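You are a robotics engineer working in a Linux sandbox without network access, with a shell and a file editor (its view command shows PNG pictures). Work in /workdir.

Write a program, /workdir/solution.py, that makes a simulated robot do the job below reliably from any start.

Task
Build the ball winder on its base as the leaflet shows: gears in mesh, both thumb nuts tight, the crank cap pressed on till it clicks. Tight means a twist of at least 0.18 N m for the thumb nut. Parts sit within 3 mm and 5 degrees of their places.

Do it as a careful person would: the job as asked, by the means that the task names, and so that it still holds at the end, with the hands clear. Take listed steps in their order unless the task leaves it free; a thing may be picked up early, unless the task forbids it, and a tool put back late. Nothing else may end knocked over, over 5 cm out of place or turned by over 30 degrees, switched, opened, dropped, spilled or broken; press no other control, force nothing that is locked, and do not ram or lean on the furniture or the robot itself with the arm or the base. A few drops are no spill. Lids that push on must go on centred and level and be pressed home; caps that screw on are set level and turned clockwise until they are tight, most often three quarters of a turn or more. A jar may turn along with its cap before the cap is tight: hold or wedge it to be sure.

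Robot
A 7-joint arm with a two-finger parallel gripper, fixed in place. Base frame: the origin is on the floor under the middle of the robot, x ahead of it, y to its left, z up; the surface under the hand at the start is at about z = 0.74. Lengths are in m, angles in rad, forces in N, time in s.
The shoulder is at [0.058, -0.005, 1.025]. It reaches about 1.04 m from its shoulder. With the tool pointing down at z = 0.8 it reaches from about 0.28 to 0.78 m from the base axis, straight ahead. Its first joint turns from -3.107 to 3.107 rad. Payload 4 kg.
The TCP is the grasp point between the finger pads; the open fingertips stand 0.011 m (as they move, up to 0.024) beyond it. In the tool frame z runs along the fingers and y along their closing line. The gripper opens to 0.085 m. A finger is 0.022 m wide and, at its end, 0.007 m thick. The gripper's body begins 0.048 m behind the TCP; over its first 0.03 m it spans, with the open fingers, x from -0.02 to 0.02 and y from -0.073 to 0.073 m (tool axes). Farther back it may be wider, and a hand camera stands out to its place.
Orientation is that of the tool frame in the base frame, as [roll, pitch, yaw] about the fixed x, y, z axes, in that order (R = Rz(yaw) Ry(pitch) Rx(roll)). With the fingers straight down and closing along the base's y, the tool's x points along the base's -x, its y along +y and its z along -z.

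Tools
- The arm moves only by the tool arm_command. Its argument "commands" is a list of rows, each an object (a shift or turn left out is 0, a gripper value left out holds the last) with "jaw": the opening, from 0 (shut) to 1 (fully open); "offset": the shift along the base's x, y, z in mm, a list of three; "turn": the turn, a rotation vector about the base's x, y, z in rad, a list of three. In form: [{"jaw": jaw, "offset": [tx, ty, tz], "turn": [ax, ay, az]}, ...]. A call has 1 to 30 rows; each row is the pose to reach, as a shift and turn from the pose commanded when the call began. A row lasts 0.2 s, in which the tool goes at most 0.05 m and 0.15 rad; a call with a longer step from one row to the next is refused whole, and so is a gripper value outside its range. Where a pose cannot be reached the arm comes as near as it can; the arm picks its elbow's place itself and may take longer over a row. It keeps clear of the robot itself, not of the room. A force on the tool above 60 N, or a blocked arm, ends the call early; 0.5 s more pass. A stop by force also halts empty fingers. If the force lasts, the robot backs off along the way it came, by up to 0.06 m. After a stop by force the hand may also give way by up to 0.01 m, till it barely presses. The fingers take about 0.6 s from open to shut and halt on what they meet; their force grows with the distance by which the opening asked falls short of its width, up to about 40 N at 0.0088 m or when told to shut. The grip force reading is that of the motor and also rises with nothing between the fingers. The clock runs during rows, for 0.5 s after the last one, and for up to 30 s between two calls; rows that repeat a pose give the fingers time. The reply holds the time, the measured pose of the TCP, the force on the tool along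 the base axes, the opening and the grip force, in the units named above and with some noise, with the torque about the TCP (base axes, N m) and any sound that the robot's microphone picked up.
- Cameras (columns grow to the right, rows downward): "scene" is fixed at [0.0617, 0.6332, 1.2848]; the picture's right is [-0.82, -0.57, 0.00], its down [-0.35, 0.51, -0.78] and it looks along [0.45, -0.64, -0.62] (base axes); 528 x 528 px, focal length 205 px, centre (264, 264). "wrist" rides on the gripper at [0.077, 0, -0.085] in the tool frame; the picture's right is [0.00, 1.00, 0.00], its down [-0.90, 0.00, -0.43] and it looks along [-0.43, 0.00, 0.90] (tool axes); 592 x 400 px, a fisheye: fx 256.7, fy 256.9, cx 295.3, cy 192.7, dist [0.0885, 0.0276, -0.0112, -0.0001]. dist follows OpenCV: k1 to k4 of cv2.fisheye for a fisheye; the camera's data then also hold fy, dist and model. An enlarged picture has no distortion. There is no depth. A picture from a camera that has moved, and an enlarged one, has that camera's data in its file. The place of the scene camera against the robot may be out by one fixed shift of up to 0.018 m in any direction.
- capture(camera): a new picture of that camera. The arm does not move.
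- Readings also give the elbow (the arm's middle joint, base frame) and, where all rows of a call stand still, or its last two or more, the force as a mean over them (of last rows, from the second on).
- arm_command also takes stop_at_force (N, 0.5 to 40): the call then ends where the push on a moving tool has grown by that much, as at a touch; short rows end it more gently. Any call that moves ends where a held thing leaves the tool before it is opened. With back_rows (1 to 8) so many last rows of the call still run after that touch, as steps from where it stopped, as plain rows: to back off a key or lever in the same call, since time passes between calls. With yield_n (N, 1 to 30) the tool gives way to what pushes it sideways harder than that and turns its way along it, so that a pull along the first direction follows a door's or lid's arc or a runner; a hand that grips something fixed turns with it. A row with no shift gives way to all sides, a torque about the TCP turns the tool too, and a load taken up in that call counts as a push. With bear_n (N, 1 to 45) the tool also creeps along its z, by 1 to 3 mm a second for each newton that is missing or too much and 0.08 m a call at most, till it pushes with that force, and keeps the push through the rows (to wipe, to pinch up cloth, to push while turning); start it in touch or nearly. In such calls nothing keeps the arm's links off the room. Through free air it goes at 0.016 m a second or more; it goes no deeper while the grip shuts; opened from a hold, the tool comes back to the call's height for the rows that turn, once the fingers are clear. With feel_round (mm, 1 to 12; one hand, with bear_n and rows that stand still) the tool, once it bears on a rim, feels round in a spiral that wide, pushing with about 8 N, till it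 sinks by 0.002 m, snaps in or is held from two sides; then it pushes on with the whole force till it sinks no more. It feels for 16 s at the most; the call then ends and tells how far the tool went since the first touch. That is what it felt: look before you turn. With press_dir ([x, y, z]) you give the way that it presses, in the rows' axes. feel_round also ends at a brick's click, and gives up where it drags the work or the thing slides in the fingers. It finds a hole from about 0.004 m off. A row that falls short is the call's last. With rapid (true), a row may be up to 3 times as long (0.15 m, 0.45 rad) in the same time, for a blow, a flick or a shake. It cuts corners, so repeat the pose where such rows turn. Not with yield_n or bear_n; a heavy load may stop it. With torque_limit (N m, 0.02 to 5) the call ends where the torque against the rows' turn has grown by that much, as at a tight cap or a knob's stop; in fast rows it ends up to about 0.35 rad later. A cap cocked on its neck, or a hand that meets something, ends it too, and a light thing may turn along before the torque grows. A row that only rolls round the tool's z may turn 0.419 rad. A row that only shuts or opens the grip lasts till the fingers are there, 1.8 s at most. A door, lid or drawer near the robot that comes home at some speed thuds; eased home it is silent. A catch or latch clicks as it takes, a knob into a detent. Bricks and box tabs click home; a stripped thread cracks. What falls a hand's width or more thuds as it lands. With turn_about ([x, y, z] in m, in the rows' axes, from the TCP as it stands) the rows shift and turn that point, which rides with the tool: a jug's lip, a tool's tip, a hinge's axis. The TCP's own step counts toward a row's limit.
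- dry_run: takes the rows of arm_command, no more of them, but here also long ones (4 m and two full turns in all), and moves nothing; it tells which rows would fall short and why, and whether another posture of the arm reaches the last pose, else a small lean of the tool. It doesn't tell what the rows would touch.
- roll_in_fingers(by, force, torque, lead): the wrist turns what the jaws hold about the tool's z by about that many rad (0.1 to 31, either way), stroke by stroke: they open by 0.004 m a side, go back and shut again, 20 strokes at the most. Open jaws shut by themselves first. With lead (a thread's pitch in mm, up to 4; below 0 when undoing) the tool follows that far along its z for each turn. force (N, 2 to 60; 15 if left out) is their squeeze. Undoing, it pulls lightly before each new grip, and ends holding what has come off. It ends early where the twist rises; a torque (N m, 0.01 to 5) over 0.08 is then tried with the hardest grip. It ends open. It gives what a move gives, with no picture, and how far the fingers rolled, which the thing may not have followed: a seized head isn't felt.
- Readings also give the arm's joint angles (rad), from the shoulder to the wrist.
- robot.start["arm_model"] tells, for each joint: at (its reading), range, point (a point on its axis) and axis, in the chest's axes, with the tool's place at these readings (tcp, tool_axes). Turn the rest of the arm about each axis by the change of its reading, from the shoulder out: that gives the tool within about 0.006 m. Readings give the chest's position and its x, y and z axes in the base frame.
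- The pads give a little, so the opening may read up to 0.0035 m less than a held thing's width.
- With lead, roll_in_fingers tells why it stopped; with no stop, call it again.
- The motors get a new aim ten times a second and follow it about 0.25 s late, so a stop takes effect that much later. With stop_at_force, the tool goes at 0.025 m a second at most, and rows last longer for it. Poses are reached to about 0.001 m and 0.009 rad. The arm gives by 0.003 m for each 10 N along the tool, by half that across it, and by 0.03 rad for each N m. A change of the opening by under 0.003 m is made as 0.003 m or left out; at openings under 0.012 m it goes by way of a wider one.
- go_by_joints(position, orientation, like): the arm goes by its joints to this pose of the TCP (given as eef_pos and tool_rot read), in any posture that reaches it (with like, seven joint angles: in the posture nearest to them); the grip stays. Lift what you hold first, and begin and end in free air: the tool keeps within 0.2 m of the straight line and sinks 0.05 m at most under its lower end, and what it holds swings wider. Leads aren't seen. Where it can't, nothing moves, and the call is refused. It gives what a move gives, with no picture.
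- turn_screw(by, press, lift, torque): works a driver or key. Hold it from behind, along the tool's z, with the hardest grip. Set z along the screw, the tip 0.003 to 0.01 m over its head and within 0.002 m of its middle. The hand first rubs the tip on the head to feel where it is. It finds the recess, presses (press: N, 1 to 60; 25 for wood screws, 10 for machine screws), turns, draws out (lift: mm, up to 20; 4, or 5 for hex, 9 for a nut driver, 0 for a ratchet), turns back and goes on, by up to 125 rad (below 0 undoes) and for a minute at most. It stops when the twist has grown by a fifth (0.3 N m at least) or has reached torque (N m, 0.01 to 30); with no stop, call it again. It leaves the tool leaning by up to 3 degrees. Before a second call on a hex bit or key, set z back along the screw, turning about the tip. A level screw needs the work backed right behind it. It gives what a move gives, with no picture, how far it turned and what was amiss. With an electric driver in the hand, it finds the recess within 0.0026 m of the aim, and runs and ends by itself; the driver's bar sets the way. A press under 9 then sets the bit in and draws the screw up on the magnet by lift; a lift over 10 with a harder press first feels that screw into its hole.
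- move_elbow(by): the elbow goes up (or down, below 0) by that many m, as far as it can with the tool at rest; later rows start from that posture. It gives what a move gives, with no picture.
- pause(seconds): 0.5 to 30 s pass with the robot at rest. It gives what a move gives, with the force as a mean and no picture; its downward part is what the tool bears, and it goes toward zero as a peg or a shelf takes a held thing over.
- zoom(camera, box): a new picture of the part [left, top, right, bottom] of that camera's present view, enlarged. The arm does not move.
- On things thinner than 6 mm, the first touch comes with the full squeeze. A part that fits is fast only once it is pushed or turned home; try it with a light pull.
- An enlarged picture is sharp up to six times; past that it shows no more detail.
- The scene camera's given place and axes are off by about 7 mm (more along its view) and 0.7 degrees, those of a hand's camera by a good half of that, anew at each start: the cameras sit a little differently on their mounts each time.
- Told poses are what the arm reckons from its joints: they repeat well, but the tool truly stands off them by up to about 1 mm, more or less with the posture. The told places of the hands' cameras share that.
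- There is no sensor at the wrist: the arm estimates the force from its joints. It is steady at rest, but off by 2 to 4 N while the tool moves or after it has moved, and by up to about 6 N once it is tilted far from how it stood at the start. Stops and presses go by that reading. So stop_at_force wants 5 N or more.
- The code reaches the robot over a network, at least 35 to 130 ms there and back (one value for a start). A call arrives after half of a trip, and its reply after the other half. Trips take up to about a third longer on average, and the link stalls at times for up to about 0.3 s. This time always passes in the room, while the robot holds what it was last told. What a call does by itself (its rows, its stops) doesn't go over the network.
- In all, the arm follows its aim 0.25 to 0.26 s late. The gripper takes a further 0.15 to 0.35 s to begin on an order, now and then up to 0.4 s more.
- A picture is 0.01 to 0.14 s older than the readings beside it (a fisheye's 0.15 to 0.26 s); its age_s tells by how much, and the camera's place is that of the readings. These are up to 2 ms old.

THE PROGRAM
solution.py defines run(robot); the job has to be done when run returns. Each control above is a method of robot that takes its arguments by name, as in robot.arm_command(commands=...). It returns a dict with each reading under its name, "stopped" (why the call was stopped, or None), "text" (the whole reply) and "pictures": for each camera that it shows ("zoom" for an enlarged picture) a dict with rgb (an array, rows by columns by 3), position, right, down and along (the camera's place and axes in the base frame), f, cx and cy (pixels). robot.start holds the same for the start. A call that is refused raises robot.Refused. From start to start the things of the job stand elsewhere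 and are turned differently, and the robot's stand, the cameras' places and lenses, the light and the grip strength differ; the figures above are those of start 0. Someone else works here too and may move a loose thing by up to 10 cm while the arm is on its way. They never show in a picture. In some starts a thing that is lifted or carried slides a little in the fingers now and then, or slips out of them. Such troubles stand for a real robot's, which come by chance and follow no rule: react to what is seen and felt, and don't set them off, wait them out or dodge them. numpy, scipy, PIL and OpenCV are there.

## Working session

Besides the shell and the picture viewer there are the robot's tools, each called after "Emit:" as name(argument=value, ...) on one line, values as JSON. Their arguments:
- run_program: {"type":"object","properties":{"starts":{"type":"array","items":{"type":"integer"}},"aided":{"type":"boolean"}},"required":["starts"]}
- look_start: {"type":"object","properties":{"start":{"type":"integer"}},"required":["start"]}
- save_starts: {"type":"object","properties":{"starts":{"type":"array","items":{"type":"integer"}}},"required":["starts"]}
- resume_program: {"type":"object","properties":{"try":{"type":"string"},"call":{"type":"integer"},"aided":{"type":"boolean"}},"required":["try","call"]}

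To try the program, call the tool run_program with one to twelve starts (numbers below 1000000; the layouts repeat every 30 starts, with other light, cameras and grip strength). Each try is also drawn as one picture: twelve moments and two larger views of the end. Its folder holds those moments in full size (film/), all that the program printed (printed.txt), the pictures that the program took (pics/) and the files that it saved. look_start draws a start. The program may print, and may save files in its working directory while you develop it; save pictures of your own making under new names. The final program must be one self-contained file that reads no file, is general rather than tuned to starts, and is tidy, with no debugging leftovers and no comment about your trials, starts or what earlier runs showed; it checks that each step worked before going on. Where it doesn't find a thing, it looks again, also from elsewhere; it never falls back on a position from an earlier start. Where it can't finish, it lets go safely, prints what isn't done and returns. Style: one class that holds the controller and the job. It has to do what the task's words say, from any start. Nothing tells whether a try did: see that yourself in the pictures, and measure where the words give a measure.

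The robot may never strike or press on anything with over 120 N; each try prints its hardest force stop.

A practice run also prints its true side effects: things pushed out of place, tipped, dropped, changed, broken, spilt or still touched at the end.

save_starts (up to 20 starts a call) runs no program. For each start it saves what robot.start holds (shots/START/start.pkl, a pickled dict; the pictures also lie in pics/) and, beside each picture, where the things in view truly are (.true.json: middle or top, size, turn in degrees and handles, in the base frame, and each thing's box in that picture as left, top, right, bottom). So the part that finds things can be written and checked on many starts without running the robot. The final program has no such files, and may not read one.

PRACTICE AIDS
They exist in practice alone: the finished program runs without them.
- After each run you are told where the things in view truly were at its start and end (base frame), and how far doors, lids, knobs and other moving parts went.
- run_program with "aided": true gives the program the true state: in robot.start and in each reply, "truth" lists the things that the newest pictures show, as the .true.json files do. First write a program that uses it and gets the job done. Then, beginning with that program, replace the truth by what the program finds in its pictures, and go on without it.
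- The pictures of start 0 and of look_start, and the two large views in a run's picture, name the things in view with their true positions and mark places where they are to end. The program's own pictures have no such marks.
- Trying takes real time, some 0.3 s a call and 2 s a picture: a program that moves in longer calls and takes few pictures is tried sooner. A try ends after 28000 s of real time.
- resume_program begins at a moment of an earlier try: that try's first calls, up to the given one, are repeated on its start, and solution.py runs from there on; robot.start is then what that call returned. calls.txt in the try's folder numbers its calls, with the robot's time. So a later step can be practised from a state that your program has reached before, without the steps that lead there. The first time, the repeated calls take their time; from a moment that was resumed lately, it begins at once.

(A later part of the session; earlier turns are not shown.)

```bash
cd /workdir; sed -n 380,740p src/c_job.py
```

```text
                self.travel(thing.pose @ plan.grip, FULL_OPENING)
            else:
                self.hover(apply(thing.pose, SHAPES[thing.kind].middle))
            self.note(self.capture())
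            for seen in [t for t in self.loose if t.kind in alike(kind) and norm((t.pose - thing.pose)[:2, 3]) < 25][:1]:
                plain = stands(seen.pose) and not any(overlap(seen, t) for t in self.fixed if SHAPES[t.kind].solids)
                if (plain and kind not in self.fumbled and self.examine(seen) or self.measure(seen)) and seen.kind == kind:
                    return seen
        raise LookupError(f"no {kind} was found")

    def take(self, thing, plan, goal):
        """Grips a part, and looks how it sits in the fingers."""
        kind, form, target = thing.kind, SHAPES[thing.kind], thing.pose @ plan.grip
        say('take', kind, to_polar(target) / [1, DEG, 1, DEG, DEG, DEG], plan.opening, plan.direct, round(plan.cost))
        ready = backed(target, np.clip(apply(thing.pose, form.skin)[:, 2].max() + 40 - target[2, 3], 30, 80))
        self.travel(ready, plan.opening)
        self.glide(ready, settle=0)
        if not self.follow([target], stop_at_force=8):
            raise RuntimeError(f"the fingers met something at the {kind}")
        self.set_jaws(0)
        say('width', self.opening(), self.reading['grip_force'])
        widths = [plan.width] + [hold.width for hold in HOLDS[kind] if not plan.direct]
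        if not any(-5 < self.opening() - width < 3 for width in widths) or self.opening() < 1:
            raise RuntimeError(f"the fingers did not close on the {kind}")
        load = Record(kind=kind, hold=inv(plan.grip), share=1.0, width=self.opening(), direct=plan.direct,
                      turns=bool(form.period) and plan.width > 6)
        if stands(thing.pose):
            view = self.zoom_under(kind, thing.pose)
            prior = upright(thing.pose[:3, 3], yaw_of(view.tool @ load.hold))
            load.share, T = locate(view, form, turned(prior, np.arange(-6, 6.1) * DEG if load.turns else [0]),
                                   grid(0.2, (2.5, 0, 0), (0, 2.5, 0)), [1, 1, 0.3, 0, 0, 0.05 * load.turns], [])
            load.hold = inv(view.tool) @ T
            say('held', round(load.share, 2), load.hold[:3, 3], 'planned', inv(plan.grip)[:3, 3], 'turn', turn_between(inv(plan.grip), load.hold) / DEG)
            if load.share < 0.35:
                raise RuntimeError(f"the {kind} is not between the fingers")
            self.taken_from.append(thing.pose[:2, 3])
        self.forget(thing)
        self.load = load
        if kind == "plate" and stands(thing.pose) and thing.pose[2, 3] > TABLE + 1:
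            self.fixed.append(Record(kind="rest", pose=thing.pose @ pose((0, 0, -REST_HEIGHT))))
        if not stands(thing.pose) and not on_pin(thing, goal) and not self.follow([backed(target, 25)], stop_at_force=15):
            self.load = None
            raise RuntimeError(f"the {kind} is caught on something")

    def check_load(self):
        """Looks at the part in the hand and corrects how it is held. One that has slid far has to be gripped anew."""
        load, form = self.load, SHAPES[self.load.kind]
        view = self.zoom_under(load.kind, self.aim @ load.hold)
        prior, axes, spin = view.tool @ load.hold, view.tool[:3, :3], 0.02 * load.turns
        poses = [prior @ upright((0, 0, 0), a * DEG) for a in (np.arange(-4.5, 5, 1.5) if load.turns else [0])]
        share, T = locate(view, form, poses, grid(0.2, 0.4 * axes[:, 0]), [0.5, 0.5, 0, 0, 0, spin], [])
        say('load', round(load.share, 2), round(share, 2), axes.T @ (T - prior)[:3, 3], round(turn_between(prior, T)[2] / DEG, 1))
        if share < load.share - 0.08:
            pads, least = apply(view.tool, (0, 0, fingertip(load.width) - 8)), 0.8 * len(visible_edges(view, form, prior, []))
            drops = np.arange(0, max(fingertip(load.width) - apply(load.hold, form.skin)[:, 2].min(), 1), 12)
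            poses = [pose(pads, axes[:, 1] * a) @ pose(axes[:, 2] * drop - pads) @ P
                     for a, drop, P in product(np.arange(-33, 33.1, 1.5) * DEG, drops, (prior, T))]
            _, slid = search_edges(view, form, poses, grid(0.4, 9 * axes[:, 0], 7 * axes[:, 2]), [], least)
            slid_share, slid = fit_edges([view], form, slid, np.array([2, 0.5, 3, 0.01, 0.05, spin]), [], axes)
            slid_share *= min(len(visible_edges(view, form, slid, [])) / (least + 1), 1)
            say('  slid?', round(slid_share, 2), axes.T @ (slid - prior)[:3, 3], axes.T @ turn_between(prior, slid) / DEG)
            if slid_share > max(share + 0.1, 0.45):
                T, share = slid, slid_share
        lost = share < 0.65 * load.share
        load.hold = inv(view.tool) @ (prior if share < 0.5 and lost else T)
        if lost or norm((T - prior)[:3, 3]) > 12 and load.kind != "plate":
            load.direct = False
            raise RuntimeError(f"the {load.kind} has slid in the fingers")
        return view

    def sight_winder(self, view, kind, T):
        """How far the winder seems shifted in a view past a part at T: the arm's reckoning errs with its posture."""
        marks = joined([t for t in self.fixed if t.kind in ("base", "plate")])
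        blockers = blockers_near(T, self.fixed + self.loose) + [(SHAPES[kind].solids, T, 1)]
        share, seen = locate(view, marks, [pose()], grid(0.2, (2.5, 0, 0), (0, 2.5, 0)), [1, 1, 0, 0, 0, 0], blockers)
        say('sight', round(share, 2), seen[:3, 3])
        return seen[:3, 3] * (share > 0.45)

    def foot_height(self):
        return (self.measured() @ self.load.hold)[2, 3]

    def bring_over(self, goal, clearance):
        """Holds the load square over a goal, clearance above it."""
        load, above = self.load, nudged(goal, clearance * UP)
        if norm((self.aim @ load.hold - above)[:2, 3]) > 8 or norm(turn_between(self.aim @ load.hold, above)) > 0.3:
            self.travel(nudged(above, 12 * UP) @ inv(load.hold))
        if (above - self.aim @ load.hold)[2, 3] > 3:
            self.rise((above - self.aim @ load.hold)[2, 3])
        for _ in range(4):
            view = self.check_load()
            wanted = nudged(above, self.sight_winder(view, load.kind, view.tool @ load.hold)) @ inv(load.hold)
            shift, turn = (wanted - view.tool)[:3, 3], turn_between(view.tool, wanted)
            say('align', shift, turn * 1000)
            if norm(shift[:2]) < 0.3 and abs(shift[2]) < 2 and norm(turn) < 0.006:
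                break
            self.go([nudged(self.aim, shift, turn)], step=20)
            if norm(shift[:2]) < 1 and abs(shift[2]) < 5 and norm(turn) < 0.012:
                break

    def lower(self, level, force=8):
        """Lowers the load until its foot is at level or it meets something. Tells how much is left."""
        start = self.aim
        self.shift((level - 1.2 - self.foot_height()) * UP, stop_at_force=force, step=1.6, settle=0)
        self.aim = nudged(start, (self.aim - start)[2, 3] * UP)
        left = self.foot_height() - level
        say('lower', round(left, 1), self.reading['wrist_force'], (self.reading['stopped'] or '')[:30])
        return left

    def let_go(self, rise):
        self.load = None
        self.set_jaws(self.opening() + 11)
        self.rise(rise)

    def free_spot(self, rest):
        """The rest pose of the load, moved to bare table between the places where things stood."""
        things, spots, grip = self.fixed + self.loose, [], inv(self.load.hold)
        points = np.vstack([apply(t.pose, SHAPES[t.kind].skin[::4])[:, :2] for t in things])
        sides = ConvexHull(np.vstack([points, *self.taken_from])).equations
        lying = lean_of(rest) > 1
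        for radius, bearing in product(range(400, 691, 20), to_polar(self.base)[1] + np.arange(-50, 51, 2) * DEG):
            p = from_polar(radius, bearing, 0, 0)[:3, 3]
            room = min(norm(points - p[:2], axis=1).min(), -(sides @ (*p[:2], 1)).max() + 45, 85)
            if room > 50:
                spots.append((room - 0.06 * norm((p - self.aim[:3, 3])[:2]) - 0.3 * lying * abs(radius - 520), p))
        for _, p in sorted(spots, key=lambda s: -s[0]):
            options = turned(nudged(rest, p), np.arange(24) * PI / 12)
            if lying:
                options = [T for T in options if abs(T[:2, 2] @ (p - SHOULDER)[:2]) < 0.3 * norm((p - SHOULDER)[:2])]
            elif self.load.kind == "crank":
                options = [T for T in options if abs(to_polar(T @ grip_pose(HOLDS["crank"][0], PI))[3]) < 2]
            cost, spot = self.best_goal(grip, self.load.width, options, things)
            if cost < np.inf:
                return spot
        raise RuntimeError(f"there is no room to put the {self.load.kind} down")

    def put_down(self):
        """Sets the load on the table, on its foot if the grip allows that."""
        kind = self.load.kind
        lean, rest = rest_for(kind, inv(self.load.hold)) or (0, pose((0, 0, TABLE)))
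        spot = self.free_spot(rest)
        say('put down', kind, round(lean / DEG), to_polar(spot @ inv(self.load.hold)) / [1, DEG, 1, DEG, DEG, DEG])
        self.travel(spot @ inv(self.load.hold))
        self.lower(spot[2, 3], 6)
        spot[:2, 3] = (self.aim @ self.load.hold)[:2, 3]
        self.let_go(SHAPES[kind].height + 10)
        self.loose.append(loose_part(kind, spot if lean > 1 else upright((*spot[:2, 3], TABLE), yaw_of(spot)), 1.0, True))
        if abs(to_polar(self.aim)[4]) > 20 * DEG:
            self.hover(spot[:3, 3])

    def feel_round(self, radius, swing=0.0):
        """Presses the load lightly on what stopped it, circling and turning to and fro, so that it can drop over an edge."""
        part, grip = self.aim @ self.load.hold, inv(self.load.hold)
        spiral = [nudged(part, (radius * t * np.cos(5 * PI * t), radius * t * np.sin(5 * PI * t), -1.5), (0, 0, swing * np.sin(4 * PI * t)))
                  for t in np.linspace(0, 1, 27) ** 0.7]
        self.follow([T @ grip for T in spiral + [nudged(part, -1.5 * UP)]], settle=0)

    def twist(self, angle):
        """Lifts the load a little and turns it about its own axis."""
        part = self.aim @ self.load.hold
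        self.go([nudged(self.aim, 2.5 * UP), nudged(part, 2.5 * UP, (0, 0, angle)) @ inv(self.load.hold)], settle=1)

    def seat(self, goal, entry):
        """Lowers the load onto its pin; entry is how far above the goal it meets the pin."""
        kind = self.load.kind
        self.bring_over(goal, entry + 4)
        for attempt in range(20 if kind == "cone" else 12):
            left = self.lower(goal[2, 3], 6 if attempt < 2 else 10)
            if left < min(1.5 + 0.2 * attempt, 2.4):
                return
            on_square = kind in ("cone", "crank") and 4 < left < 16
            if on_square and attempt % 2 == 0:
                self.feel_round(0.8 if kind == "cone" else 1.2, 10 * DEG)
            elif on_square and kind == "cone":
                self.twist(22 * DEG * (1 if attempt < 10 else -1))
            elif on_square:
                self.twist((-1) ** (attempt // 2) * (attempt + 1) * 7 * DEG)
            elif kind in AXLES and 4 < left < 10:
                self.twist((-1) ** attempt * (attempt + 1) * 0.4 * PI / SHAPES[kind].teeth)
            elif attempt % 2 == 0:
                self.feel_round((1.2, 0.8, 1.9, 1.0, 2.8, 1.4)[attempt // 2 % 6])
            else:
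                self.bring_over(goal, left + 4)
        raise RuntimeError(f"the {kind} does not go home")

    def spin(self, angle, step=0.4, **options):
        """Rolls the tool about its own axis, clockwise from above if below zero. Tells whether it got to the end."""
        axis, count = -self.aim[:3, 2], int(abs(angle) / step) + 1
        rows = [{"turn": (axis * angle * min(k / count, 1)).tolist()} for k in range(1, count + 3)]
        self.read(self.robot.arm_command(commands=rows, **options))
        self.aim = self.measured() if self.reading["stopped"] else nudged(self.aim, turn=axis * angle)
        return not self.reading["stopped"]

    def free_arc(self, T, opening):
        """The rolls between which the hand at T can turn without touching anything."""
        figures, things = to_polar(T), self.fixed + self.loose
        ends = []
        for sense in (-1, 1):
            roll = figures[3]
            while sense * roll < 100 * DEG and self.gaps(from_polar(*figures[:3], roll + sense * 0.1), opening, things).min() > 2:
                roll += sense * 0.1
            ends.append(roll)
        return ends

    def screw_down(self, goal):
        """Turns the nut down its stud, stroke by stroke, till it is tight. The torque is noisy, so it has to resist three times running."""
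        opening, (radius, bearing) = self.load.width + 8, to_polar(self.aim)[:2]
        height = goal[2, 3] + 4 + fingertip(self.load.width)
        last, first = self.free_arc(from_polar(radius, bearing, height, self.polar()[3]), opening)
        if first - last < 0.5:
            raise RuntimeError("there is no room to turn the nut")

        def resists(angle, torque, step=0.1):
            self.spin(max(last - self.polar()[3], -angle), step, torque_limit=torque)
            say('stroke', angle, torque, round(wound, 1), self.reading['stopped'])
            return "torque" in str(self.reading["stopped"])

        before_slip = float(np.clip(0.0115 * self.reading["grip_force"], 0.22, 0.3))
        wound, self.load = 0.0, None
        self.shift(-0.8 * UP)
        while wound < 1.6 * 2 * PI * THREAD_LENGTH / THREAD_PITCH:
            start = self.polar()[3]
            seated = resists(2 * PI, before_slip, 0.4)
            wound += max(start - self.polar()[3], 0.3)
            self.set_jaws(opening)
            self.spin((max(self.polar()[3], min(first, last + 1.4)) if seated else first) - self.polar()[3])
            self.go([from_polar(radius, bearing, height, self.polar()[3])], settle=0)
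            self.set_jaws(0)
            if seated and resists(0.5, TIGHT_TWIST) and resists(0.3, TIGHT_TWIST):
                resists(0.3, LAST_TWIST)
                say('tight')
                return
        raise RuntimeError("the nut does not get tight")

    def press_cap(self):
        """Presses the cap on harder and harder, till it clicks."""
        start = self.aim
        for depth in (6, 9, 12):
            self.follow([nudged(start, -depth * UP)], stop_at_force=35, step=1.6)
            say('press', self.reading['wrist_force'], self.clicked)
            self.follow([nudged(start, -0.5 * UP)])
            if self.clicked:
                return
        raise RuntimeError("the cap does not click")

    def confirm(self, kind, goal):
        """Looks whether a part that was let go sits in its place. Gives its pose."""
        view, form = self.zoom_under(kind, goal), SHAPES[kind]
        seat = nudged(goal, self.sight_winder(view, kind, goal))
        turns = np.arange(-7, 7.1) * DEG if form.period else [0]
        share, T = locate(view, form, turned(seat, turns), grid(0.4, (0, 0, 10), (0.4, 0, 0), (0, 0.4, 0)),
                          [0.3, 0.3, 1, 0.003, 0.003, 0.05], blockers_near(goal, self.fixed))
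        say('confirm', kind, round(share, 2), (T - seat)[:3, 3], round(turn_between(goal, T)[2] / DEG, 1))
        if share < GOOD_SHARE[kind] - 0.1 or abs(T[2, 3] - seat[2, 3]) > 2.5:
            self.loose.append(loose_part(kind, goal, 1.0, True))
            raise RuntimeError(f"the {kind} does not seem to sit in its place")
        return upright(goal[:3, 3] + (T - seat)[:3, 3] * (1, 1, 0), yaw_of(T))

    def fit_part(self, kind, pin, height):
        """One step of the leaflet. Gives the pose in which the part sits."""
        goals = self.goals(kind, pin, height)
        for _ in range(5):
            thing = self.approach(kind, goals)
            started = on_pin(thing, goals[0])
            if started and kind not in ("nut", "cap") and abs(thing.pose[2, 3] - goals[0][2, 3]) < 2.5:
                self.forget(thing)
                return upright(goals[0][:3, 3], yaw_of(thing.pose))
            if started:
                thing.pose = upright((*goals[0][:2, 3], max(thing.pose[2, 3], goals[0][2, 3] + 1)), yaw_of(thing.pose))
            plan = self.plan_grip(thing, goals)
            if plan is None:
                raise RuntimeError(f"there is no room to grip the {kind}")
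            self.take(thing, plan, goals[0])
            if plan.direct:
                break
            self.put_down()
        else:
            raise RuntimeError(f"the {kind} could not be set up for mounting")
        _, goal = self.best_goal(inv(self.load.hold), self.load.width, goals, self.fixed + self.loose)
        say('goal', to_polar(goal @ inv(self.load.hold)) / [1, DEG, 1, DEG, DEG, DEG])
        entry, hold = PINS[pin or "large"][2] - height, self.load.hold
        loose = {"nut": THREAD_LENGTH, "cap": 1.0}.get(kind, 0)
        if not (started and loose):
            self.clicked = False
            self.seat(nudged(goal, loose * UP), entry - loose)
        if kind == "nut":
            self.screw_down(goal)
        elif kind == "cap":
            self.press_cap()
        goal = upright(goal[:3, 3], yaw_of(self.aim @ hold))
        self.let_go(max(goal[2, 3] + SHAPES[kind].height + 40 - self.aim[2, 3], entry + 15))
        return self.confirm(kind, goal)

    def stand_clear(self):
        """Gets the hand empty and clear of everything."""
        if self.load is not None:
            self.put_down()
        self.set_jaws(self.opening() + 8)
        self.follow([within_reach(T) for T in between(self.aim, nudged(self.aim, max(TABLE + 190 - self.aim[2, 3], 0) * UP), 25)])

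    def recover(self):
        """After a mishap: gets clear, and looks at what is under the hand."""
        self.stand_clear()
        point = self.aim[:3, 3]
        self.untangle()
        self.hover(point)
        self.raise_elbow()
        self.note(self.capture())
        say('recovered', [(t.kind, t.pose[:2, 3].round().tolist(), round(t.score, 2)) for t in self.loose])

    def get_bearings(self):
        self.fixed = []
        self.find_base()
        self.find_leaflet()
        self.survey()

    def mount_part(self, kind, pin, height):
        self.mounted[kind, pin] = Record(kind=kind, pose=self.fit_part(kind, pin, height))
        self.fixed.append(self.mounted[kind, pin])

    def persist(self, action, *step):
        """Does an action, and tries it again after a mishap."""
        for attempt in range(7):
            try:
                if attempt:
                    self.recover()
                return action(*step)
            except self.mishaps as mishap:
                say('TROUBLE', mishap)
                print(f"Mishap: {mishap}")
                self.fumbled.update(step[:1])
        raise LookupError("no way was found to go on")

    def give_up(self):
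        """Lets go safely: a load that can't be set down neatly is lowered where it is, till it touches."""
        try:
            self.stand_clear()
        except self.mishaps:
            self.load = None
            self.shift((TABLE + 30 - self.aim[2, 3]) * UP, stop_at_force=6, step=5)
            self.stand_clear()

    def build(self):
        try:
            self.persist(self.get_bearings)
            for step in STEPS:
                say('==', *step)
                self.persist(self.mount_part, *step)
            self.stand_clear()
            print("The ball winder is built.")
        except LookupError as reason:
            self.give_up()
            missing = [f"{kind} ({pin})" if pin not in (kind, None) else kind for kind, pin, _ in STEPS if (kind, pin) not in self.mounted]
            print(f"Stopped: {reason}. Not mounted: {', '.join(missing)}.")


def run(robot):
    WinderBuilder(robot).build()
```

```bash
cd /workdir; cat src/b_vision.py
```

```text
# ---------------------------------------------------------------- pictures

def make_view(picture, mount, opening):
    """A picture of the hand's camera, with the pose of the tool and of the camera on its true mount."""
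    told = pose(1000 * np.asarray(picture["position"]))
    told[:3, :3] = Rotation.from_matrix(np.column_stack([picture[k] for k in ("right", "down", "along")])).as_matrix()
    tool = told @ inv(TOLD_MOUNT)
    rgb = picture["rgb"].astype(np.float32)
    return Record(rgb=rgb, tone=cv2.GaussianBlur(np.log(rgb + 25), (0, 0), 0.9), tool=tool, camera=tool @ mount,
                  opening=opening, lens=lens_of(picture), size=rgb.shape[1::-1], edge_maps=None, finger_margin=0.8 if mount is not TOLD_MOUNT else 5)


def lens_of(picture):
    return Record(focal=np.array([picture["f"], picture.get("fy", picture["f"])]),
                  centre=np.array([picture["cx"], picture["cy"]]), bend=picture.get("dist"))


def bent(lens, angle):
    return angle * np.polyval([*lens.bend[::-1], 1], angle * angle)


def to_pixels(lens, q):
    """Pixels of points given in the camera's frame."""
    if lens.bend is None:
        return q[..., :2] / np.maximum(q[..., 2:], 1e-3) * lens.focal + lens.centre
    r = np.hypot(q[..., 0], q[..., 1]) + 1e-9
    angle = np.minimum(np.arctan2(r, q[..., 2]), 1.45)
    return q[..., :2] * (bent(lens, angle) / r)[..., None] * lens.focal + lens.centre


def project(view, points):
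    return to_pixels(view.lens, apply(inv(view.camera), points))


def on_level(view, pixel, z):
    """The point at height z that a pixel shows, or None above the horizon."""
    d = (np.asarray(pixel) - view.lens.centre) / view.lens.focal
    ray = np.array([*d, 1.0])
    if view.lens.bend is not None:
        angles = np.linspace(0, 1.45, 300)
        angle = np.interp(norm(d), bent(view.lens, angles), angles)
        ray = np.array([*(d / (norm(d) + 1e-9) * np.sin(angle)), np.cos(angle)])
    ray, eye = view.camera[:3, :3] @ ray, view.camera[:3, 3]
    return eye + ray * (z - eye[2]) / ray[2] if ray[2] < -0.25 * norm(ray) else None


def in_frame(view, pixels, margin=4):
    return ((pixels > margin) & (pixels < np.array(view.size) - margin)).all(axis=-1)


def grown(mask, by):
    return cv2.dilate(mask.astype(np.uint8), cv2.getStructuringElement(cv2.MORPH_ELLIPSE, (2 * by + 1,) * 2)) > 0


def stencil(view, hulls, T):
    """The pixels that convex pieces at the pose T cover."""
    mask = np.zeros(view.size[::-1], np.uint8)
    for hull in hulls:
        pixels = np.clip(project(view, apply(T, hull)), -2000, 2000)
        cv2.fillConvexPoly(mask, cv2.convexHull(np.round(8 * pixels).astype(np.int32)), 1, shift=3)
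    return mask > 0


def cover_of(view, solids, T):
    return stencil(view, [skin([s], 15.0) for s in solids], T)


# ---------------------------------------------------------------- finding things by colour and outline

def sort_colours(view):
    """Masks of the kit's colours, judged against the table nearby; 'open' is what can be judged."""
    log = np.log(cv2.GaussianBlur(view.rgb, (0, 0), 0.6) + 8)
    red, blue, light = log[..., 0] - log[..., 1], log[..., 2] - log[..., 1], log[..., 1]
    free = ~grown(cover_of(view, finger_solids(view.opening) + PALM, view.tool), 6)
    if view.lens.bend is not None:
        v, u = np.indices(light.shape)
        free &= np.hypot(u - view.lens.centre[0], v - view.lens.centre[1]) < 315
    greenness = -(red + blue)
    lit = free & (light > 3.8)
    greenish = lit & (greenness > 0.75 * np.percentile(greenness[lit], 90)) & (red < 0)
    if not greenish.any():
        greenish = lit
    table = lit & (np.hypot(red - np.median(red[greenish]), blue - np.median(blue[greenish])) < 0.08)

    def against_table(x):
        sums = cv2.resize(np.dstack([x * table, table]).astype(np.float32), None, fx=1 / 8, fy=1 / 8, interpolation=cv2.INTER_AREA)
        sums = cv2.GaussianBlur(sums, (0, 0), 4) + 0.002 * sums.mean(axis=(0, 1)) + 1e-9
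        return x - cv2.resize(sums[..., 0] / sums[..., 1], view.size)

    red, blue, light = against_table(red), against_table(blue), against_table(light)
    table = free & (np.hypot(red, blue) < 0.09)
    solid = cv2.morphologyEx(table.astype(np.uint8), cv2.MORPH_OPEN, np.ones((7, 7), np.uint8))
    count, labels, stats, _ = cv2.connectedComponentsWithStats(solid)
    areas = stats[1:, cv2.CC_STAT_AREA]
    top = np.zeros_like(solid)
    if count > 1:
        wide = np.isin(labels, 1 + np.flatnonzero(areas > 0.05 * areas.max()))
        cv2.fillConvexPoly(top, cv2.convexHull(cv2.findNonZero(wide.astype(np.uint8))), 1)
    slate = (red > 0.02) & (red < 0.25) & (blue > 0.07) & (blue > red - 0.01) & (blue < 0.4)
    cream = (red > 0.09) & (red < 0.3) & (blue > -0.12) & (blue < 0.17) & (light > -0.6) & ~slate
    return {"free": free, "open": free & (top > 0), "table": table, "dark": (red < 0.45) & (blue < 0.32) & (light < -0.62),
            "slate": slate, "cream": cream, "warm": (red > 0.3) & (blue < 0.3) | (red > 0.22) & (blue < -0.06),
            "grey": slate & (light > -0.85), "white": cream & (blue > -0.06) & (light > -0.12),
            "black": (red < 0.3) & (blue < 0.32) & ((red > 0.07) & (blue > 0.05) & (light < -0.2)
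                                                   | (red > -0.05) & (blue > 0.03) & (light < -0.6)),
            "red": (red > 0.3) & (blue > -0.3 - 0.1 * red) & ((red > 0.5) | (light > -0.1)),
            "yellow": (red > 0.14) & (red < 0.7) & (blue < -0.24),
            "blue": (red < -0.08) & (blue > 0.28),
            "green": (red < -0.2) & (blue < 0.02)}


def match_outline(view, colours, kind, T, reach):
    """Slides a part's outline over its colour, up to reach pixels. Gives a score up to 1 and the pose."""
    form = SHAPES[kind]
    inner = stencil(view, form.painted, T)
    if inner.sum() < 12:
        return -1.0, T
    band = int(np.clip(np.sqrt(inner.sum()) / 8, 2, 6))
    x, y, w, h = cv2.boundingRect(inner.astype(np.uint8))
    pad = band + 1 + reach

    def cut(mask, margin):
        return np.pad(mask, pad)[y + pad - margin:y + h + pad + margin, x + pad - margin:x + w + pad + margin]

    inner = cut(inner, band + 1)
    outer = grown(inner, band + 1) & ~grown(inner, 1)

    def share(mask, area):
        window = cut(mask & colours["open"], pad).astype(np.float32)
        return cv2.matchTemplate(window, area.astype(np.float32), cv2.TM_CCORR) / area.sum()

    colour = colours[form.colour]
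    seen_in, seen_out = share(colours["open"], inner), share(colours["open"], outer)
    score = share(colour, inner) / (seen_in + 0.02) - share(colour, outer) / (seen_out + 0.02)
    score *= np.minimum(1, 0.45 + 0.7 * seen_in) * np.minimum(1, 0.4 + 1.2 * share(colours["table"], outer) / (seen_out + 0.02))
    row, column = np.unravel_index(score.argmax(), score.shape)
    middle = apply(T, form.middle)
    found = on_level(view, project(view, middle) + (column - reach, row - reach), middle[2])
    return (-1.0, T) if found is None else (float(score.max()), nudged(T, found - middle))


def find_outlines(view, colours, kind, stances, turns):
    """All places where a part may be, in any of the stances (poses at the origin) and turns: (score, pose)."""
    form = SHAPES[kind]
    mask = (colours[form.colour] & colours["open"]).astype(np.uint8)
    mask = cv2.morphologyEx(mask, cv2.MORPH_OPEN, np.ones((3, 3), np.uint8))
    _, _, stats, centres = cv2.connectedComponentsWithStats(cv2.morphologyEx(mask, cv2.MORPH_CLOSE, np.ones((3, 3), np.uint8)))
    step, found = 2 * PI / turns, []
    for (_, _, w, h, area), centre in zip(stats[1:], centres[1:]):
        options = []
        for stance in stances:
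            middle = on_level(view, centre, apply(stance, form.middle)[2])
            if middle is None or area < 10:
                continue
            poses = [nudged(stance, turn=(0, 0, k * step)) for k in range(turns)]
            poses = [nudged(T, middle - apply(T, form.middle)) for T in poses]
            expected = stencil(view, form.painted, poses[0]).sum()
            if 0.25 * expected < area < 4 * expected:
                reach = 3 + max(w, h) // 3
                options += [match_outline(view, colours, kind, T, reach) for T in poses]
        if options:
            score, T = max(options, key=lambda o: o[0])
            for fine in (step / 2, step / 4, step / 8) if turns > 1 else (0,):
                middle = apply(T, form.middle)
                poses = [nudged(T, turn=(0, 0, a)) for a in {-fine, 0, fine}]
                score, T = max((match_outline(view, colours, kind, nudged(P, middle - apply(P, form.middle)), 4)
                                for P in poses), key=lambda o: o[0])
            found.append((score, T))
    return sorted(found, key=lambda o: -o[0])


def find_parts(view, colours, known, kinds):
    """The standing parts that a view shows outside the known things, and the pixels that show bare table."""
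    colours = dict(colours, open=colours["open"].copy())
    for thing in known:
        colours["open"] &= ~grown(stencil(view, SHAPES[thing.kind].hulls, thing.pose), 2)
    bare, found = colours["open"] & colours["table"], []
    for group in (["plate"], ["cone"], ["large", "crank"], ["middle", "nut"], ["small"], ["guide"], ["spacer", "cap"]):
        options = []
        for kind in set(group) & set(kinds):
            stance = pose((0, 0, TABLE + (REST_HEIGHT if kind == "plate" else 0)))
            turns = 36 if kind == "plate" else 16 if kind == "crank" else 1
            options += [(score, kind, T) for score, T in find_outlines(view, colours, kind, [stance], turns)]
        taken = np.zeros_like(bare)
        for score, kind, T in sorted(options, key=lambda o: -o[0]):
            cover = stencil(view, SHAPES[kind].hulls, T)
            if score > 0.35 and (cover & taken).sum() < 0.4 * cover.sum():
                found.append(loose_part(kind, T, score))
                taken |= grown(cover | (kind == "plate") & stencil(view, SHAPES["rest"].hulls, T @ pose((0, 0, -REST_HEIGHT))), 2)
        colours["open"] &= ~taken
    return found, bare


# ---------------------------------------------------------------- fitting a part's edges

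def blockers_near(T, things):
    """What may hide a part at T, as (solids, pose, margin)."""
    return [(SHAPES[t.kind].solids, t.pose, -0.3) for t in things if SHAPES[t.kind].solids and norm((t.pose - T)[:2, 3]) < 160]


def visible_edges(view, form, T, blockers):
    """A part's edges that the view shows past the fingers and the blockers, in the part's frame."""
    eye = view.camera[:3, 3]
    edges = np.vstack(form.edges(apply(inv(T), eye)))
    edges = edges[in_frame(view, project(view, apply(T, edges[:, :3])))]
    for solids, B, margin in [(form.opaque, T, -0.25), (finger_solids(view.opening) + PALM, view.tool, view.finger_margin)] + blockers:
        edges = edges[~hidden(solids, apply(inv(B) @ T, edges[:, :3]), apply(inv(B), eye), margin)]
    return edges


def pixels_and_normals(view, T, edges):
    pixels = project(view, apply(T, edges[:, :3]))
    along = project(view, apply(T, edges[:, :3] + 0.1 * edges[:, 3:])) - pixels
    return pixels, along[:, ::-1] * (1, -1) / (norm(along, axis=1, keepdims=True) + 1e-9)


def contrast_across(view, pixels, normals, reach):
    """The contrast along each normal, every half pixel out to reach."""
    offsets = np.arange(-reach - 1, reach + 1.25, 0.5)
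    profile = 0
    for side in (-1.5, 0, 1.5):
        places = (pixels + side * normals[:, ::-1] * (1, -1))[:, None] + normals[:, None] * offsets[:, None]
        profile = profile + cv2.remap(view.tone, places.astype(np.float32), None, cv2.INTER_LINEAR,
                                      borderMode=cv2.BORDER_REPLICATE)
    return offsets[2:-2], norm(profile[:, 4:] - profile[:, :-4], axis=2) / 6


def pair_edges(view, T, edges, reach):
    """For each edge point the picture's edge nearby: its pixel, its normal and a weight (0 for none)."""
    pixels, normals = pixels_and_normals(view, T, edges)
    offsets, contrast = contrast_across(view, pixels, normals, reach)
    before, here, after = contrast[:, :-2], contrast[:, 1:-1], contrast[:, 2:]
    merit = ((here >= before) & (here > after) & (here > 0.012)) * np.sqrt(here) * np.exp(-(offsets[1:-1] / reach) ** 2)
    best = (np.arange(len(edges)), merit.argmax(axis=1))
    a, b, c = before[best], here[best], after[best]
    shift = offsets[1:-1][best[1]] + 0.25 * np.clip((a - c) / np.minimum(a - 2 * b + c, -1e-9), -1, 1)
    return pixels + normals * shift[:, None], normals, (merit[best] > 0) * np.minimum(b / 0.05, 1)


def solve(misfit, x, sigma, weights, scale):
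    """One robust Gauss-Newton step on x, which a prior of width sigma draws to zero."""
    at_x = misfit(x)
    slopes = np.column_stack([(misfit(x + 0.01 * s) - at_x) / 0.01 for s in np.diag(sigma)])
    step = np.zeros(len(x))
    for k in range(8):
        w = 0.25 * weights / (1 + ((at_x + slopes @ step) / (scale * (3 if k < 2 else 1))) ** 2) ** 2
        step = -np.linalg.solve(slopes.T @ (slopes * w[:, None]) + np.eye(len(x)), slopes.T @ (w * at_x) + x / sigma)
    return x + step * sigma


def edge_maps(view):
    """For each of twelve directions, how much the picture looks like an edge across it."""
    if view.edge_maps is None:
        du, dv = (cv2.Sobel(view.tone, cv2.CV_32F, *order, scale=0.125) for order in ((1, 0), (0, 1)))
        uu, uv, vv = (du * du).sum(axis=2), (du * dv).sum(axis=2), (dv * dv).sum(axis=2)
        maps = []
        for c, s in ((np.float32(np.cos(a)), np.float32(np.sin(a))) for a in np.arange(12) * PI / 12):
            contrast = np.sqrt(np.maximum(c * c * uu + 2 * c * s * uv + s * s * vv, 0))
            merit = contrast / (contrast + 0.03)
            maps.append(merit - 0.5 * cv2.blur(merit, (11, 11)))
        view.edge_maps = np.array(maps)
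    return view.edge_maps


def search_edges(view, form, poses, shifts, blockers, least=0):
    """The pose, out of poses and shifts of them, whose edges meet most contrast; one with under least edges in view counts less."""
    best = (-1.0, poses[0])
    far = (shifts ** 2).sum(axis=1)
    for T in poses:
        edges = visible_edges(view, form, T, blockers)
        if len(edges) < 20:
            continue
        points = apply(T, edges[:, :3])
        pixels, normals = pixels_and_normals(view, T, edges)
        slopes = np.array([project(view, points + axis) - pixels for axis in np.eye(3)])
        u, v = (np.clip(pixels[:, k] + 0.5 + shifts @ slopes[..., k], 0, view.size[k] - 1).astype(int) for k in (0, 1))
        directions = np.round(np.arctan2(normals[:, 1], normals[:, 0]) * 12 / PI).astype(int) % 12
        scores = edge_maps(view)[directions, v, u].sum(axis=1) / (max(len(edges), least) + 10) - 0.04 * far / (far.max() + 1e-9)
        if scores.max() > best[0]:
            best = (float(scores.max()), nudged(T, shifts[scores.argmax()]))
    return best


def locate(view, form, poses, shifts, sigma, blockers, axes=np.eye(3)):
    """Searches and then fits a part's edges. Gives (share of edges met, pose)."""
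    _, T = search_edges(view, form, poses, shifts, blockers)
    sigma = np.multiply(sigma, [1, 1, 1, 1, 1, form.period is not None])
    share, T = fit_edges([view], form, T, sigma, blockers, axes)
    if form.teeth and form.period == PI / 2:
        by_teeth = [T @ upright((0, 0, 0), 2 * PI * k / form.teeth) for k in range(form.teeth // 4)]
        share, T = fit_edges([view], form, search_edges(view, form, by_teeth, np.zeros((1, 3)), blockers)[1], sigma, blockers, axes)
    return share, T


def grid(step, *spans):
    """Shifts on a grid; each span is a vector out to which it goes both ways."""
    lines = [np.linspace(-1, 1, 2 * int(np.ceil(norm(s) / step)) + 1) for s in spans]
    return np.stack(np.meshgrid(*lines), axis=-1).reshape(-1, len(spans)) @ np.array(spans, float)


def misses(pairs, places):
    """How far across them the edge points of some pairs fall from the pictures' edges; places: the part in each camera's frame."""
    return np.concatenate([((to_pixels(view.lens, apply(T, edges[:, :3])) - targets) * normals).sum(axis=1)
                           for (view, edges, targets, normals, _), T in zip(pairs, places)])


def fit_edges(views, form, T, sigma, blockers, axes=np.eye(3), reaches=(4, 3, 2, 2)):
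    """Refines a pose; sigma bounds its shift and turn along axes. Gives (share of edges met, pose)."""
    sigma, x = np.maximum(sigma, 1e-5), np.zeros(6)

    def placed(x):
        return nudged(T, axes @ x[:3], axes @ x[3:])

    def misfit(x):
        return misses(pairs, [inv(pair[0].camera) @ placed(x) for pair in pairs])

    for reach in reaches:
        seen = [(view, visible_edges(view, form, placed(x), blockers)) for view in views]
        pairs = [(view, edges, *pair_edges(view, placed(x), edges, reach)) for view, edges in seen if len(edges) >= 20]
        if not pairs:
            return 0.0, T
        weights = np.concatenate([pair[-1] for pair in pairs])
        x = solve(misfit, x, sigma, weights, 0.35 * reach)
    return float(np.mean((abs(misfit(x)) < 1) & (weights > 0))), placed(x)


def fit_mount(views, bases):
    """The camera's true mount and the base's pose, from views with the base's pose as each shows it."""
    middle = np.array([*np.mean([T[:2, 3] for T in bases], axis=0), TABLE + BASE_HEIGHT])
    heading = np.angle(sum(np.exp(1j * yaw_of(T)) for T in bases))
    x, sigma = np.zeros(10), np.array([5, 5, 5, 0.01, 0.01, 0.01, 10, 10, 0.5, 0.05])

    def unpack(x):
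        return nudged(TOLD_MOUNT, x[:3], x[3:6]), upright(middle + x[6:9], heading + x[9])

    for number, reach in enumerate((2, 2, 6, 4, 3, 2, 2)):
        pairs = []
        for view, base in zip(views, bases):
            if number > 1:
                view.camera, base = view.tool @ unpack(x)[0], unpack(x)[1]
            edges = visible_edges(view, SHAPES["base"], base, [])
            pairs.append((view, edges, *pair_edges(view, base, edges, reach)))

        def misfit(x):
            mount, base = unpack(x)
            return misses(pairs, [inv(view.tool @ mount) @ base for view in views])

        weights = np.concatenate([pair[-1] for pair in pairs])
        x = solve(misfit, x, sigma, weights, 20 if number == 0 else 0.35 * reach)
    return (float(np.mean((abs(misfit(x)) < 1) & (weights > 0))), *unpack(x))


# ---------------------------------------------------------------- parts that lie anyhow

def clues(view, colours, kind, known):
    """How much each pixel speaks for a stray part of this kind, from -1 to 1; the known things may hide or mimic it."""
    colour = SHAPES[kind].colour
    own = colours[{"plate": "slate", "cone": "cream", "crank": "warm"}.get(kind, colour)]
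    mimics = {"crank": ("red", "yellow")}.get(kind, (colour,))
    covers = [stencil(view, SHAPES[thing.kind].hulls, thing.pose) for thing in known]
    if colour == "black":
        own = own & (colours["dark"] | ~grown(np.any(covers, axis=0), 3))
    weights = np.where(own, 1, -1).astype(np.float32)
    for thing, cover in zip(known, covers):
        form, near = SHAPES[thing.kind], grown(cover, 3)
        if thing.kind != "base":
            weights[near & ~own] = -0.3
        if thing.kind == "plate" and kind == "cone":
            weights[~grown(~cover, 3) & own] = 1
        if form.colour in mimics or form.colour == "any":
            weights[near & (own | (form.colour == "any"))] = 0
        elif thing.kind == "crank" and colour == "yellow":
            weights[grown(stencil(view, form.hulls[len(form.painted):], thing.pose), 3) & own] = 0
    return weights * colours["free"]


def find_strays(view, colours, kind, known):
    """Entries for the patches of a kind's colour that no known thing accounts for."""
    form, found = SHAPES[kind], []
    mask = ((clues(view, colours, kind, known) > 0) & colours["open"]).astype(np.uint8)
    _, _, stats, centres = cv2.connectedComponentsWithStats(cv2.morphologyEx(mask, cv2.MORPH_OPEN, np.ones((3, 3), np.uint8)))
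    for area, centre in zip(stats[1:, cv2.CC_STAT_AREA], centres[1:]):
        point = on_level(view, centre, TABLE + 25)
        if point is not None and area > 20:
            T = pose((*(point - form.middle)[:2], TABLE))
            ratio = area / (stencil(view, form.painted, T).sum() + 1)
            if 0.15 < ratio < 3:
                found.append(loose_part(kind, T, 0.25 + 0.3 * min(ratio, 1 / ratio)))
    return found


def carve(views, maps, point, reach):
    """The lump of space near a point that the maps of clues agree on, as points; None if there is none."""
    step = reach / 24
    cells = np.stack(np.meshgrid(*[np.arange(-24, 25) * step] * 2, np.arange(2, 110, step)), axis=-1) + (*point[:2], TABLE)
    votes = sum(ndimage.map_coordinates(m, np.moveaxis(project(v, cells), -1, 0)[::-1], order=0) for v, m in zip(views, maps))
    votes = ndimage.minimum_filter(votes, 2)
    for least in (2.3, 1.5, 0.9):
        labels, count = ndimage.label(votes > least)
        lumps = [cells[labels == k + 1] for k in np.argsort(-np.bincount(labels.ravel())[1:])[:3]]
        if count and len(lumps[0]) > 15:
            return max(lumps, key=lambda lump: len(lump) / (1 + (norm((lump.mean(axis=0) - point)[:2]) / 30) ** 2))
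    return None


def window_on(view, weights, lump, radius):
    """A small copy of a map of clues round a lump, as a view of its own; only the clues on the lump count."""
    middle, size = lump.mean(axis=0), 128
    scale = size * norm(middle - view.camera[:3, 3]) / (view.lens.focal[0] * (3 * radius + 16))
    offset = size / 2 - scale * project(view, middle)
    weights = cv2.warpAffine(cv2.GaussianBlur(weights, (0, 0), 0.4 / scale), np.column_stack([scale * np.eye(2), offset]), (size, size))
    lens = Record(focal=scale * view.lens.focal, centre=scale * view.lens.centre + offset, bend=view.lens.bend)
    window = Record(camera=view.camera, lens=lens, size=(size, size))
    window.weights = np.where(grown(stencil(window, [lump], pose()), 12), weights, np.minimum(weights, 0))
    return window


POSE_STEPS = np.vstack([sign * np.diag([4, 4, 4, 0.2, 0.2, 0.2]) for sign in (1, -1)])


def stepped(T, middle, step):
    """T shifted, and turned about its middle."""
    return nudged(T @ pose(middle), step[:3], step[3:]) @ pose(-middle)


def climb(merit, T, middle):
    """Moves a pose in ever smaller steps while its merit grows. Gives (merit, pose)."""
    best = merit(T)
    for size in (1, 0.5, 0.25, 0.12):
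        for _ in range(5):
            before = best
            for step in size * POSE_STEPS:
                trial = stepped(T, middle, step)
                best, T = max((best, T), (merit(trial) - 1e-4, trial), key=lambda f: f[0])
            if best < before + 0.003:
                break
    return best, T


def fit_anyhow(views, kind, point, known):
    """The pose of a part near a point, however it lies, from its outline and edges in several views. Gives (score, pose)."""
    form = SHAPES[kind]
    maps = [clues(view, sort_colours(view), kind, known) for view in views]
    lump = carve(views, maps, point, 45 + form.radius)
    if lump is None:
        return 0.0, pose(point)
    middle, windows = lump.mean(axis=0), [window_on(view, m, lump, form.radius) for view, m in zip(views, maps)]
    area = sum(np.maximum(window.weights, 0).sum() for window in windows)
    near = [(SHAPES[t.kind].solids, t.pose, -0.3) for t in known if SHAPES[t.kind].solids
            and gap_to(SHAPES[t.kind].solids, apply(inv(t.pose), middle)) < form.radius + 25]
    probes, hulls = form.skin[::len(form.skin) // 150 + 1], form.hulls if kind == "crank" else form.painted
    anchors = [np.vstack(hulls).mean(axis=0)] + {"cone": [(0, 0, z) for z in (0, 40, 75)], "crank": [form.middle]}.get(kind, [])

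    def outline(T, free=0.5):
        """How well the outline fits; a part that stands free leans only as it can rest."""
        covers = [stencil(window, hulls, T) for window in windows]
        odd = min(25, *(abs(lean_of(T) / DEG - lean) for lean in [0, 180] + LEANS[kind][1]))
        return sum(w.weights[c].sum() for w, c in zip(windows, covers)) / max(area, 0.4 * np.sum(covers), 1) - 0.008 * free * odd

    def merit(T):
        room = min([9] + [gap_to(solids, apply(inv(B) @ T, probes)).min() for solids, B, _ in near])
        gap = min(room, apply(T, form.skin)[:, 2].min() - TABLE)
        return outline(T, np.interp(room, (2, 6), (0.2, 1))) - 0.025 * max(abs(gap) - 0.7, 0)

    def refined(T):
        for reaches in ((9, 6, 4), (4, 3, 2)):
            share, T = fit_edges(views, form, T, np.array([3, 3, 3, 0.1, 0.1, 0.1]), near, reaches=reaches)
        say('  fit', round(merit(T), 2), round(share, 2), apply(T, (0, 0, form.height / 2)), round(lean_of(T) / DEG), round(np.arctan2(T[1, 2], T[0, 2]) / DEG))
        return 0.5 * (merit(T) + share), T

    starts, picked = [], []
    for k in range(90):
        lean, spins = np.arccos(1 - k / 44.5), 12 if form.period == 2 * PI else 1
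        if lean < MOST_LEAN.get(kind, 181) * DEG:
            starts += [pose(middle, lean * np.array([np.cos(2.4 * k), np.sin(2.4 * k), 0])) @ upright((0, 0, 0), spin * PI / 6)
                       @ inv(pose(anchor)) for spin in range(spins) for anchor in anchors]
    for T in sorted(starts, key=outline, reverse=True):
        if len(picked) < 10 and all(T[:3, 2] @ P[:3, 2] < 0.8 or form.period == 2 * PI and T[:3, 0] @ P[:3, 0] < 0.8 for P in picked):
            picked.append(T)
    climbed = sorted((climb(merit, T, form.middle) for T in picked), key=lambda f: -f[0])
    best = max((refined(T) for value, T in climbed if value > climbed[0][0] - 0.2), key=lambda f: f[0])
    return max([best] + [refined(stepped(best[1], form.middle, step)) for step in 0.7 * POSE_STEPS if best[0] > 0.3], key=lambda f: f[0])
```

```bash
cd /workdir; cat src/z_dev.py src/y_drop.py src/y_drill.py; cat /tmp/g9.py; cat brief.py
```

```text
import pickle as _pickle, time as _time, traceback as _tb
np.set_printoptions(precision=2, suppress=True, linewidth=200)
_run = run
NOTES = {}


def say(*a):
    print(f'[{TAP.n}]', *[round(x, 3) if isinstance(x, float) else x for x in a], file=_OUT, flush=True)
    import sys
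    me = sys._getframe(1).f_locals.get('self') or sys._getframe(1).f_globals.get('self')
    if me is not None:
        NOTES.update(mount=me.mount, base=me.base)
        NOTES[TAP.n] = _pickle.dumps({k: v for k, v in vars(me).items() if k not in ('robot', 'reading', 'mishaps')} | {'reading': {k: v for k, v in me.reading.items() if k != 'pictures'}})


_OUT = open('say.txt', 'w')


class _Tap:
    def __init__(s, robot):
        s._r, s.start, s.Refused, s.log, s.n = robot, robot.start, robot.Refused, [], 0
        s.last = robot.start

    def __getattr__(s, name):
        def call(**kw):
            r = getattr(s._r, name)(**kw)
            s.n += 1
            if 'eef_pos' in r: s.last = r
            rec = {k: v for k, v in r.items() if k != 'pictures'}
            rec.update(name=name, kw=kw, n=s.n, opening=1000 * s.last['gripper_width'], pictures=r.get('pictures'))
            s.log.append(rec)
            return r
        return call


def run(robot):
    tap = _Tap(robot)
    globals()['TAP'] = tap
    t0 = _time.process_time()
    try:
        if 'RESUME' in globals():
            import base64
            w = WinderBuilder.__new__(WinderBuilder)
            vars(w).update(_pickle.loads(base64.b64decode(RESUME)), robot=tap, mishaps=(RuntimeError, ValueError, tap.Refused))
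            tap.last = w.reading
            exec(RESUME_CODE, globals() | {'self': w})
        else:
            _run(tap)
    except SystemExit:
        pass
    except Exception:
        print(_tb.format_exc(), file=_OUT, flush=True); print(_tb.format_exc().strip().split('\n')[-1][:150])
    print('cpu', round(_time.process_time() - t0), 'calls', tap.n, 'time', tap.last.get('time'))
    for rec in tap.log:
        for p in (rec['pictures'] or {}).values():
            p['rgb'] = cv2.imencode('.png', p['rgb'])[1]
    _pickle.dump((tap.log, globals().get('NOTES')), open('log.pkl', 'wb'))


_travel = WinderBuilder.travel
_dropped = set()


def _drop_travel(self, target, opening=None):
    load = self.load
    if load is not None and load.direct and len(self.mounted) not in _dropped:
        _dropped.add(len(self.mounted))
        rng = np.random.default_rng([int(abs(self.robot.start['eef_pos'][0]) * 1e4), len(self.mounted), DROP_SEED])
        if rng.random() < DROP_P.get(load.kind, DROP_P['*']):
            a, b = self.polar(), to_polar(target)
            gap = norm((self.aim - target)[:2, 3])
            c = a + (b - a) * max(1 - rng.uniform(*DROP_AT) / gap, 0.1)
            if load.kind != 'plate':
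                c[4] += rng.uniform(-.4, .4); c[5] += rng.uniform(-.2, .2)
            _travel(self, from_polar(*c))
            self.rise(rng.uniform(1, 15))
            say('DROP', load.kind, apply(inv(self.base), self.aim[:3, 3]))
            self.load = None
            self.set_jaws(load.width + 20)
            raise RuntimeError('dropped on purpose')
    return _travel(self, target, opening)


WinderBuilder.travel = _drop_travel


def _run(robot):
    self = WinderBuilder(robot)
    self.find_base(); self.find_leaflet(); self.survey()
    seed = int(abs(robot.start['eef_pos'][0]) * 1e4 + abs(robot.start['eef_pos'][1]) * 1e4)
    rng = np.random.default_rng([seed, DROP_SEED])
    for kind in min(DRILL, key=lambda d: norm(np.subtract(d[0], robot.start["eef_pos"])))[1]:
        step = [s for s in STEPS if s[0] == kind][0]
        STEPS.remove(step); STEPS.insert(0, step)
        seat = self.base @ pose((*(PINS[step[1]][:2] if step[1] else (0, 0)), step[2]))
        goals = [seat] if kind == 'plate' else turned(seat, np.arange(24) * PI / 12)
        drops = troubles = 0
        say('==', kind, 'drill', 0)
        while troubles < 4:
            try:
                for _ in range(5):
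                    thing = self.approach(kind, goals)
                    plan = self.plan_grip(thing, goals)
                    if plan is None:
                        raise RuntimeError(f"there is no room to grip the {kind}")
                    self.take(thing, plan, goals[0])
                    if plan.direct:
                        break
                    self.put_down()
                else:
                    raise RuntimeError('could not be set up')
                say('confirm', 'OK', kind)
                if drops == DRILL_N:
                    if kind != 'plate': self.put_down()
                    else: return
                    break
                drops += 1; self.fumbled.add(kind)
                if rng.random() < DRILL_BASE:
                    spot = nudged(seat, (*rng.uniform(-45, 45, 2), 0))
                else:
                    spot = self.free_spot(pose((0, 0, TABLE))) if kind != 'plate' else nudged(self.aim @ self.load.hold, (*rng.uniform(-45, 45, 2), 0))
                c = to_polar(spot @ inv(self.load.hold)); c[3] = self.polar()[3] if kind == 'plate' else rng.uniform(-1, 1)
                if kind != 'plate':
                    c[4] = rng.uniform(-.5, .9) if c[0] < 560 else rng.uniform(0.3, 0.9); c[5] = rng.uniform(-.2, .2)
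                self.travel(from_polar(*c))
                self.rise(rng.uniform(1, 15))
                say('DROP', kind, apply(inv(self.base), self.aim[:3, 3]))
                load, self.load = self.load, None
                self.set_jaws(load.width + 20)
                self.recover()
            except (RuntimeError, LookupError, robot.Refused) as trouble:
                say('TROUBLE', trouble); troubles += 1
                if 'was found' in str(trouble): break
                try: self.recover()
                except (RuntimeError, robot.Refused) as trouble: say('TROUBLE', trouble)
from dev import *
exec(open('/workdir/src/c_job.py').read())
say=lambda *a: None
w=WinderBuilder.__new__(WinderBuilder); w.fixed=[]; w.loose=[]
for kind in ('nut','cap','spacer','small'):
    for r in (330,500,760,850,950,1000):
        row=[]
        for yaw in (0,30,60,90,120,150,180):
            T=pose(turn=(0,0,yaw*DEG))@pose(turn=(0,LEANS[kind][1][0]*DEG,0))@upright((0,0,0),1.0); T=nudged(T,(60+r,0,TABLE-(SHAPES[kind].skin@T[2,:3]).min()))
            p=w.plan_grip(loose_part(kind,T,1),[pose()])
            row.append('  -  ' if not p else f"{round(p.cost):4d}{'E' if abs(p.grip[2,1])>0.9 else ' '}")
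        print(kind,r,' '.join(row))
import sys,re,glob
from dev import *
for d in sorted(glob.glob(f'/workdir/runs/{sys.argv[1]}*')):
    run=d.split('/')[-1]; log,n=load(run); print('#####',run)
    lines=open(d+'/say.txt').read().split('\n'); step=''; hot=False
    for l in lines:
        m=re.match(r'\[(\d+)\] (\S+) (.*)',l)
        if not m:
            if re.match(r'\w*Error',l): print(l[:150])
            continue
        c,w=int(m.group(1)),m.group(2)
        if w=='==': step=m.group(3); hot=False
        if w in('TROUBLE','DROP','measured'): 
            if not hot: print('--',step)
            hot=True
        if hot and w in ('TROUBLE','DROP','measured','put','take','confirm','map','joints') and 'on purpose' not in l:
            l=re.sub(r'\s+',' ',re.sub(r'(\d)\.\d*(?=[\s\]])',r'\1',l)) if w in('take','put','DROP') else re.sub(r'\s+',' ',l)
            if w=='map': l=f'[{c}] survey'
            if w=='measured':
                k=m.group(3).split()[0]; p=np.array(re.search(r'\[([-\d\. ]+)\]',m.group(3)).group(1).split(),float)
                tr=[t for r in log[max(c-5,0):c] for t in (r.get('truth') or []) if TRUE.get(t['name']) in alike(k)]
                if tr:
                    t=min(tr,key=lambda t:norm(np.array(t['centre'][:2])*1000-p[:2])); l+=f" TRUE {TRUE[t['name']]} {[round(x*1000) for x in t['centre']]} {t['tilt']}"
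            print(l[:140])
    print('last step',step)
```

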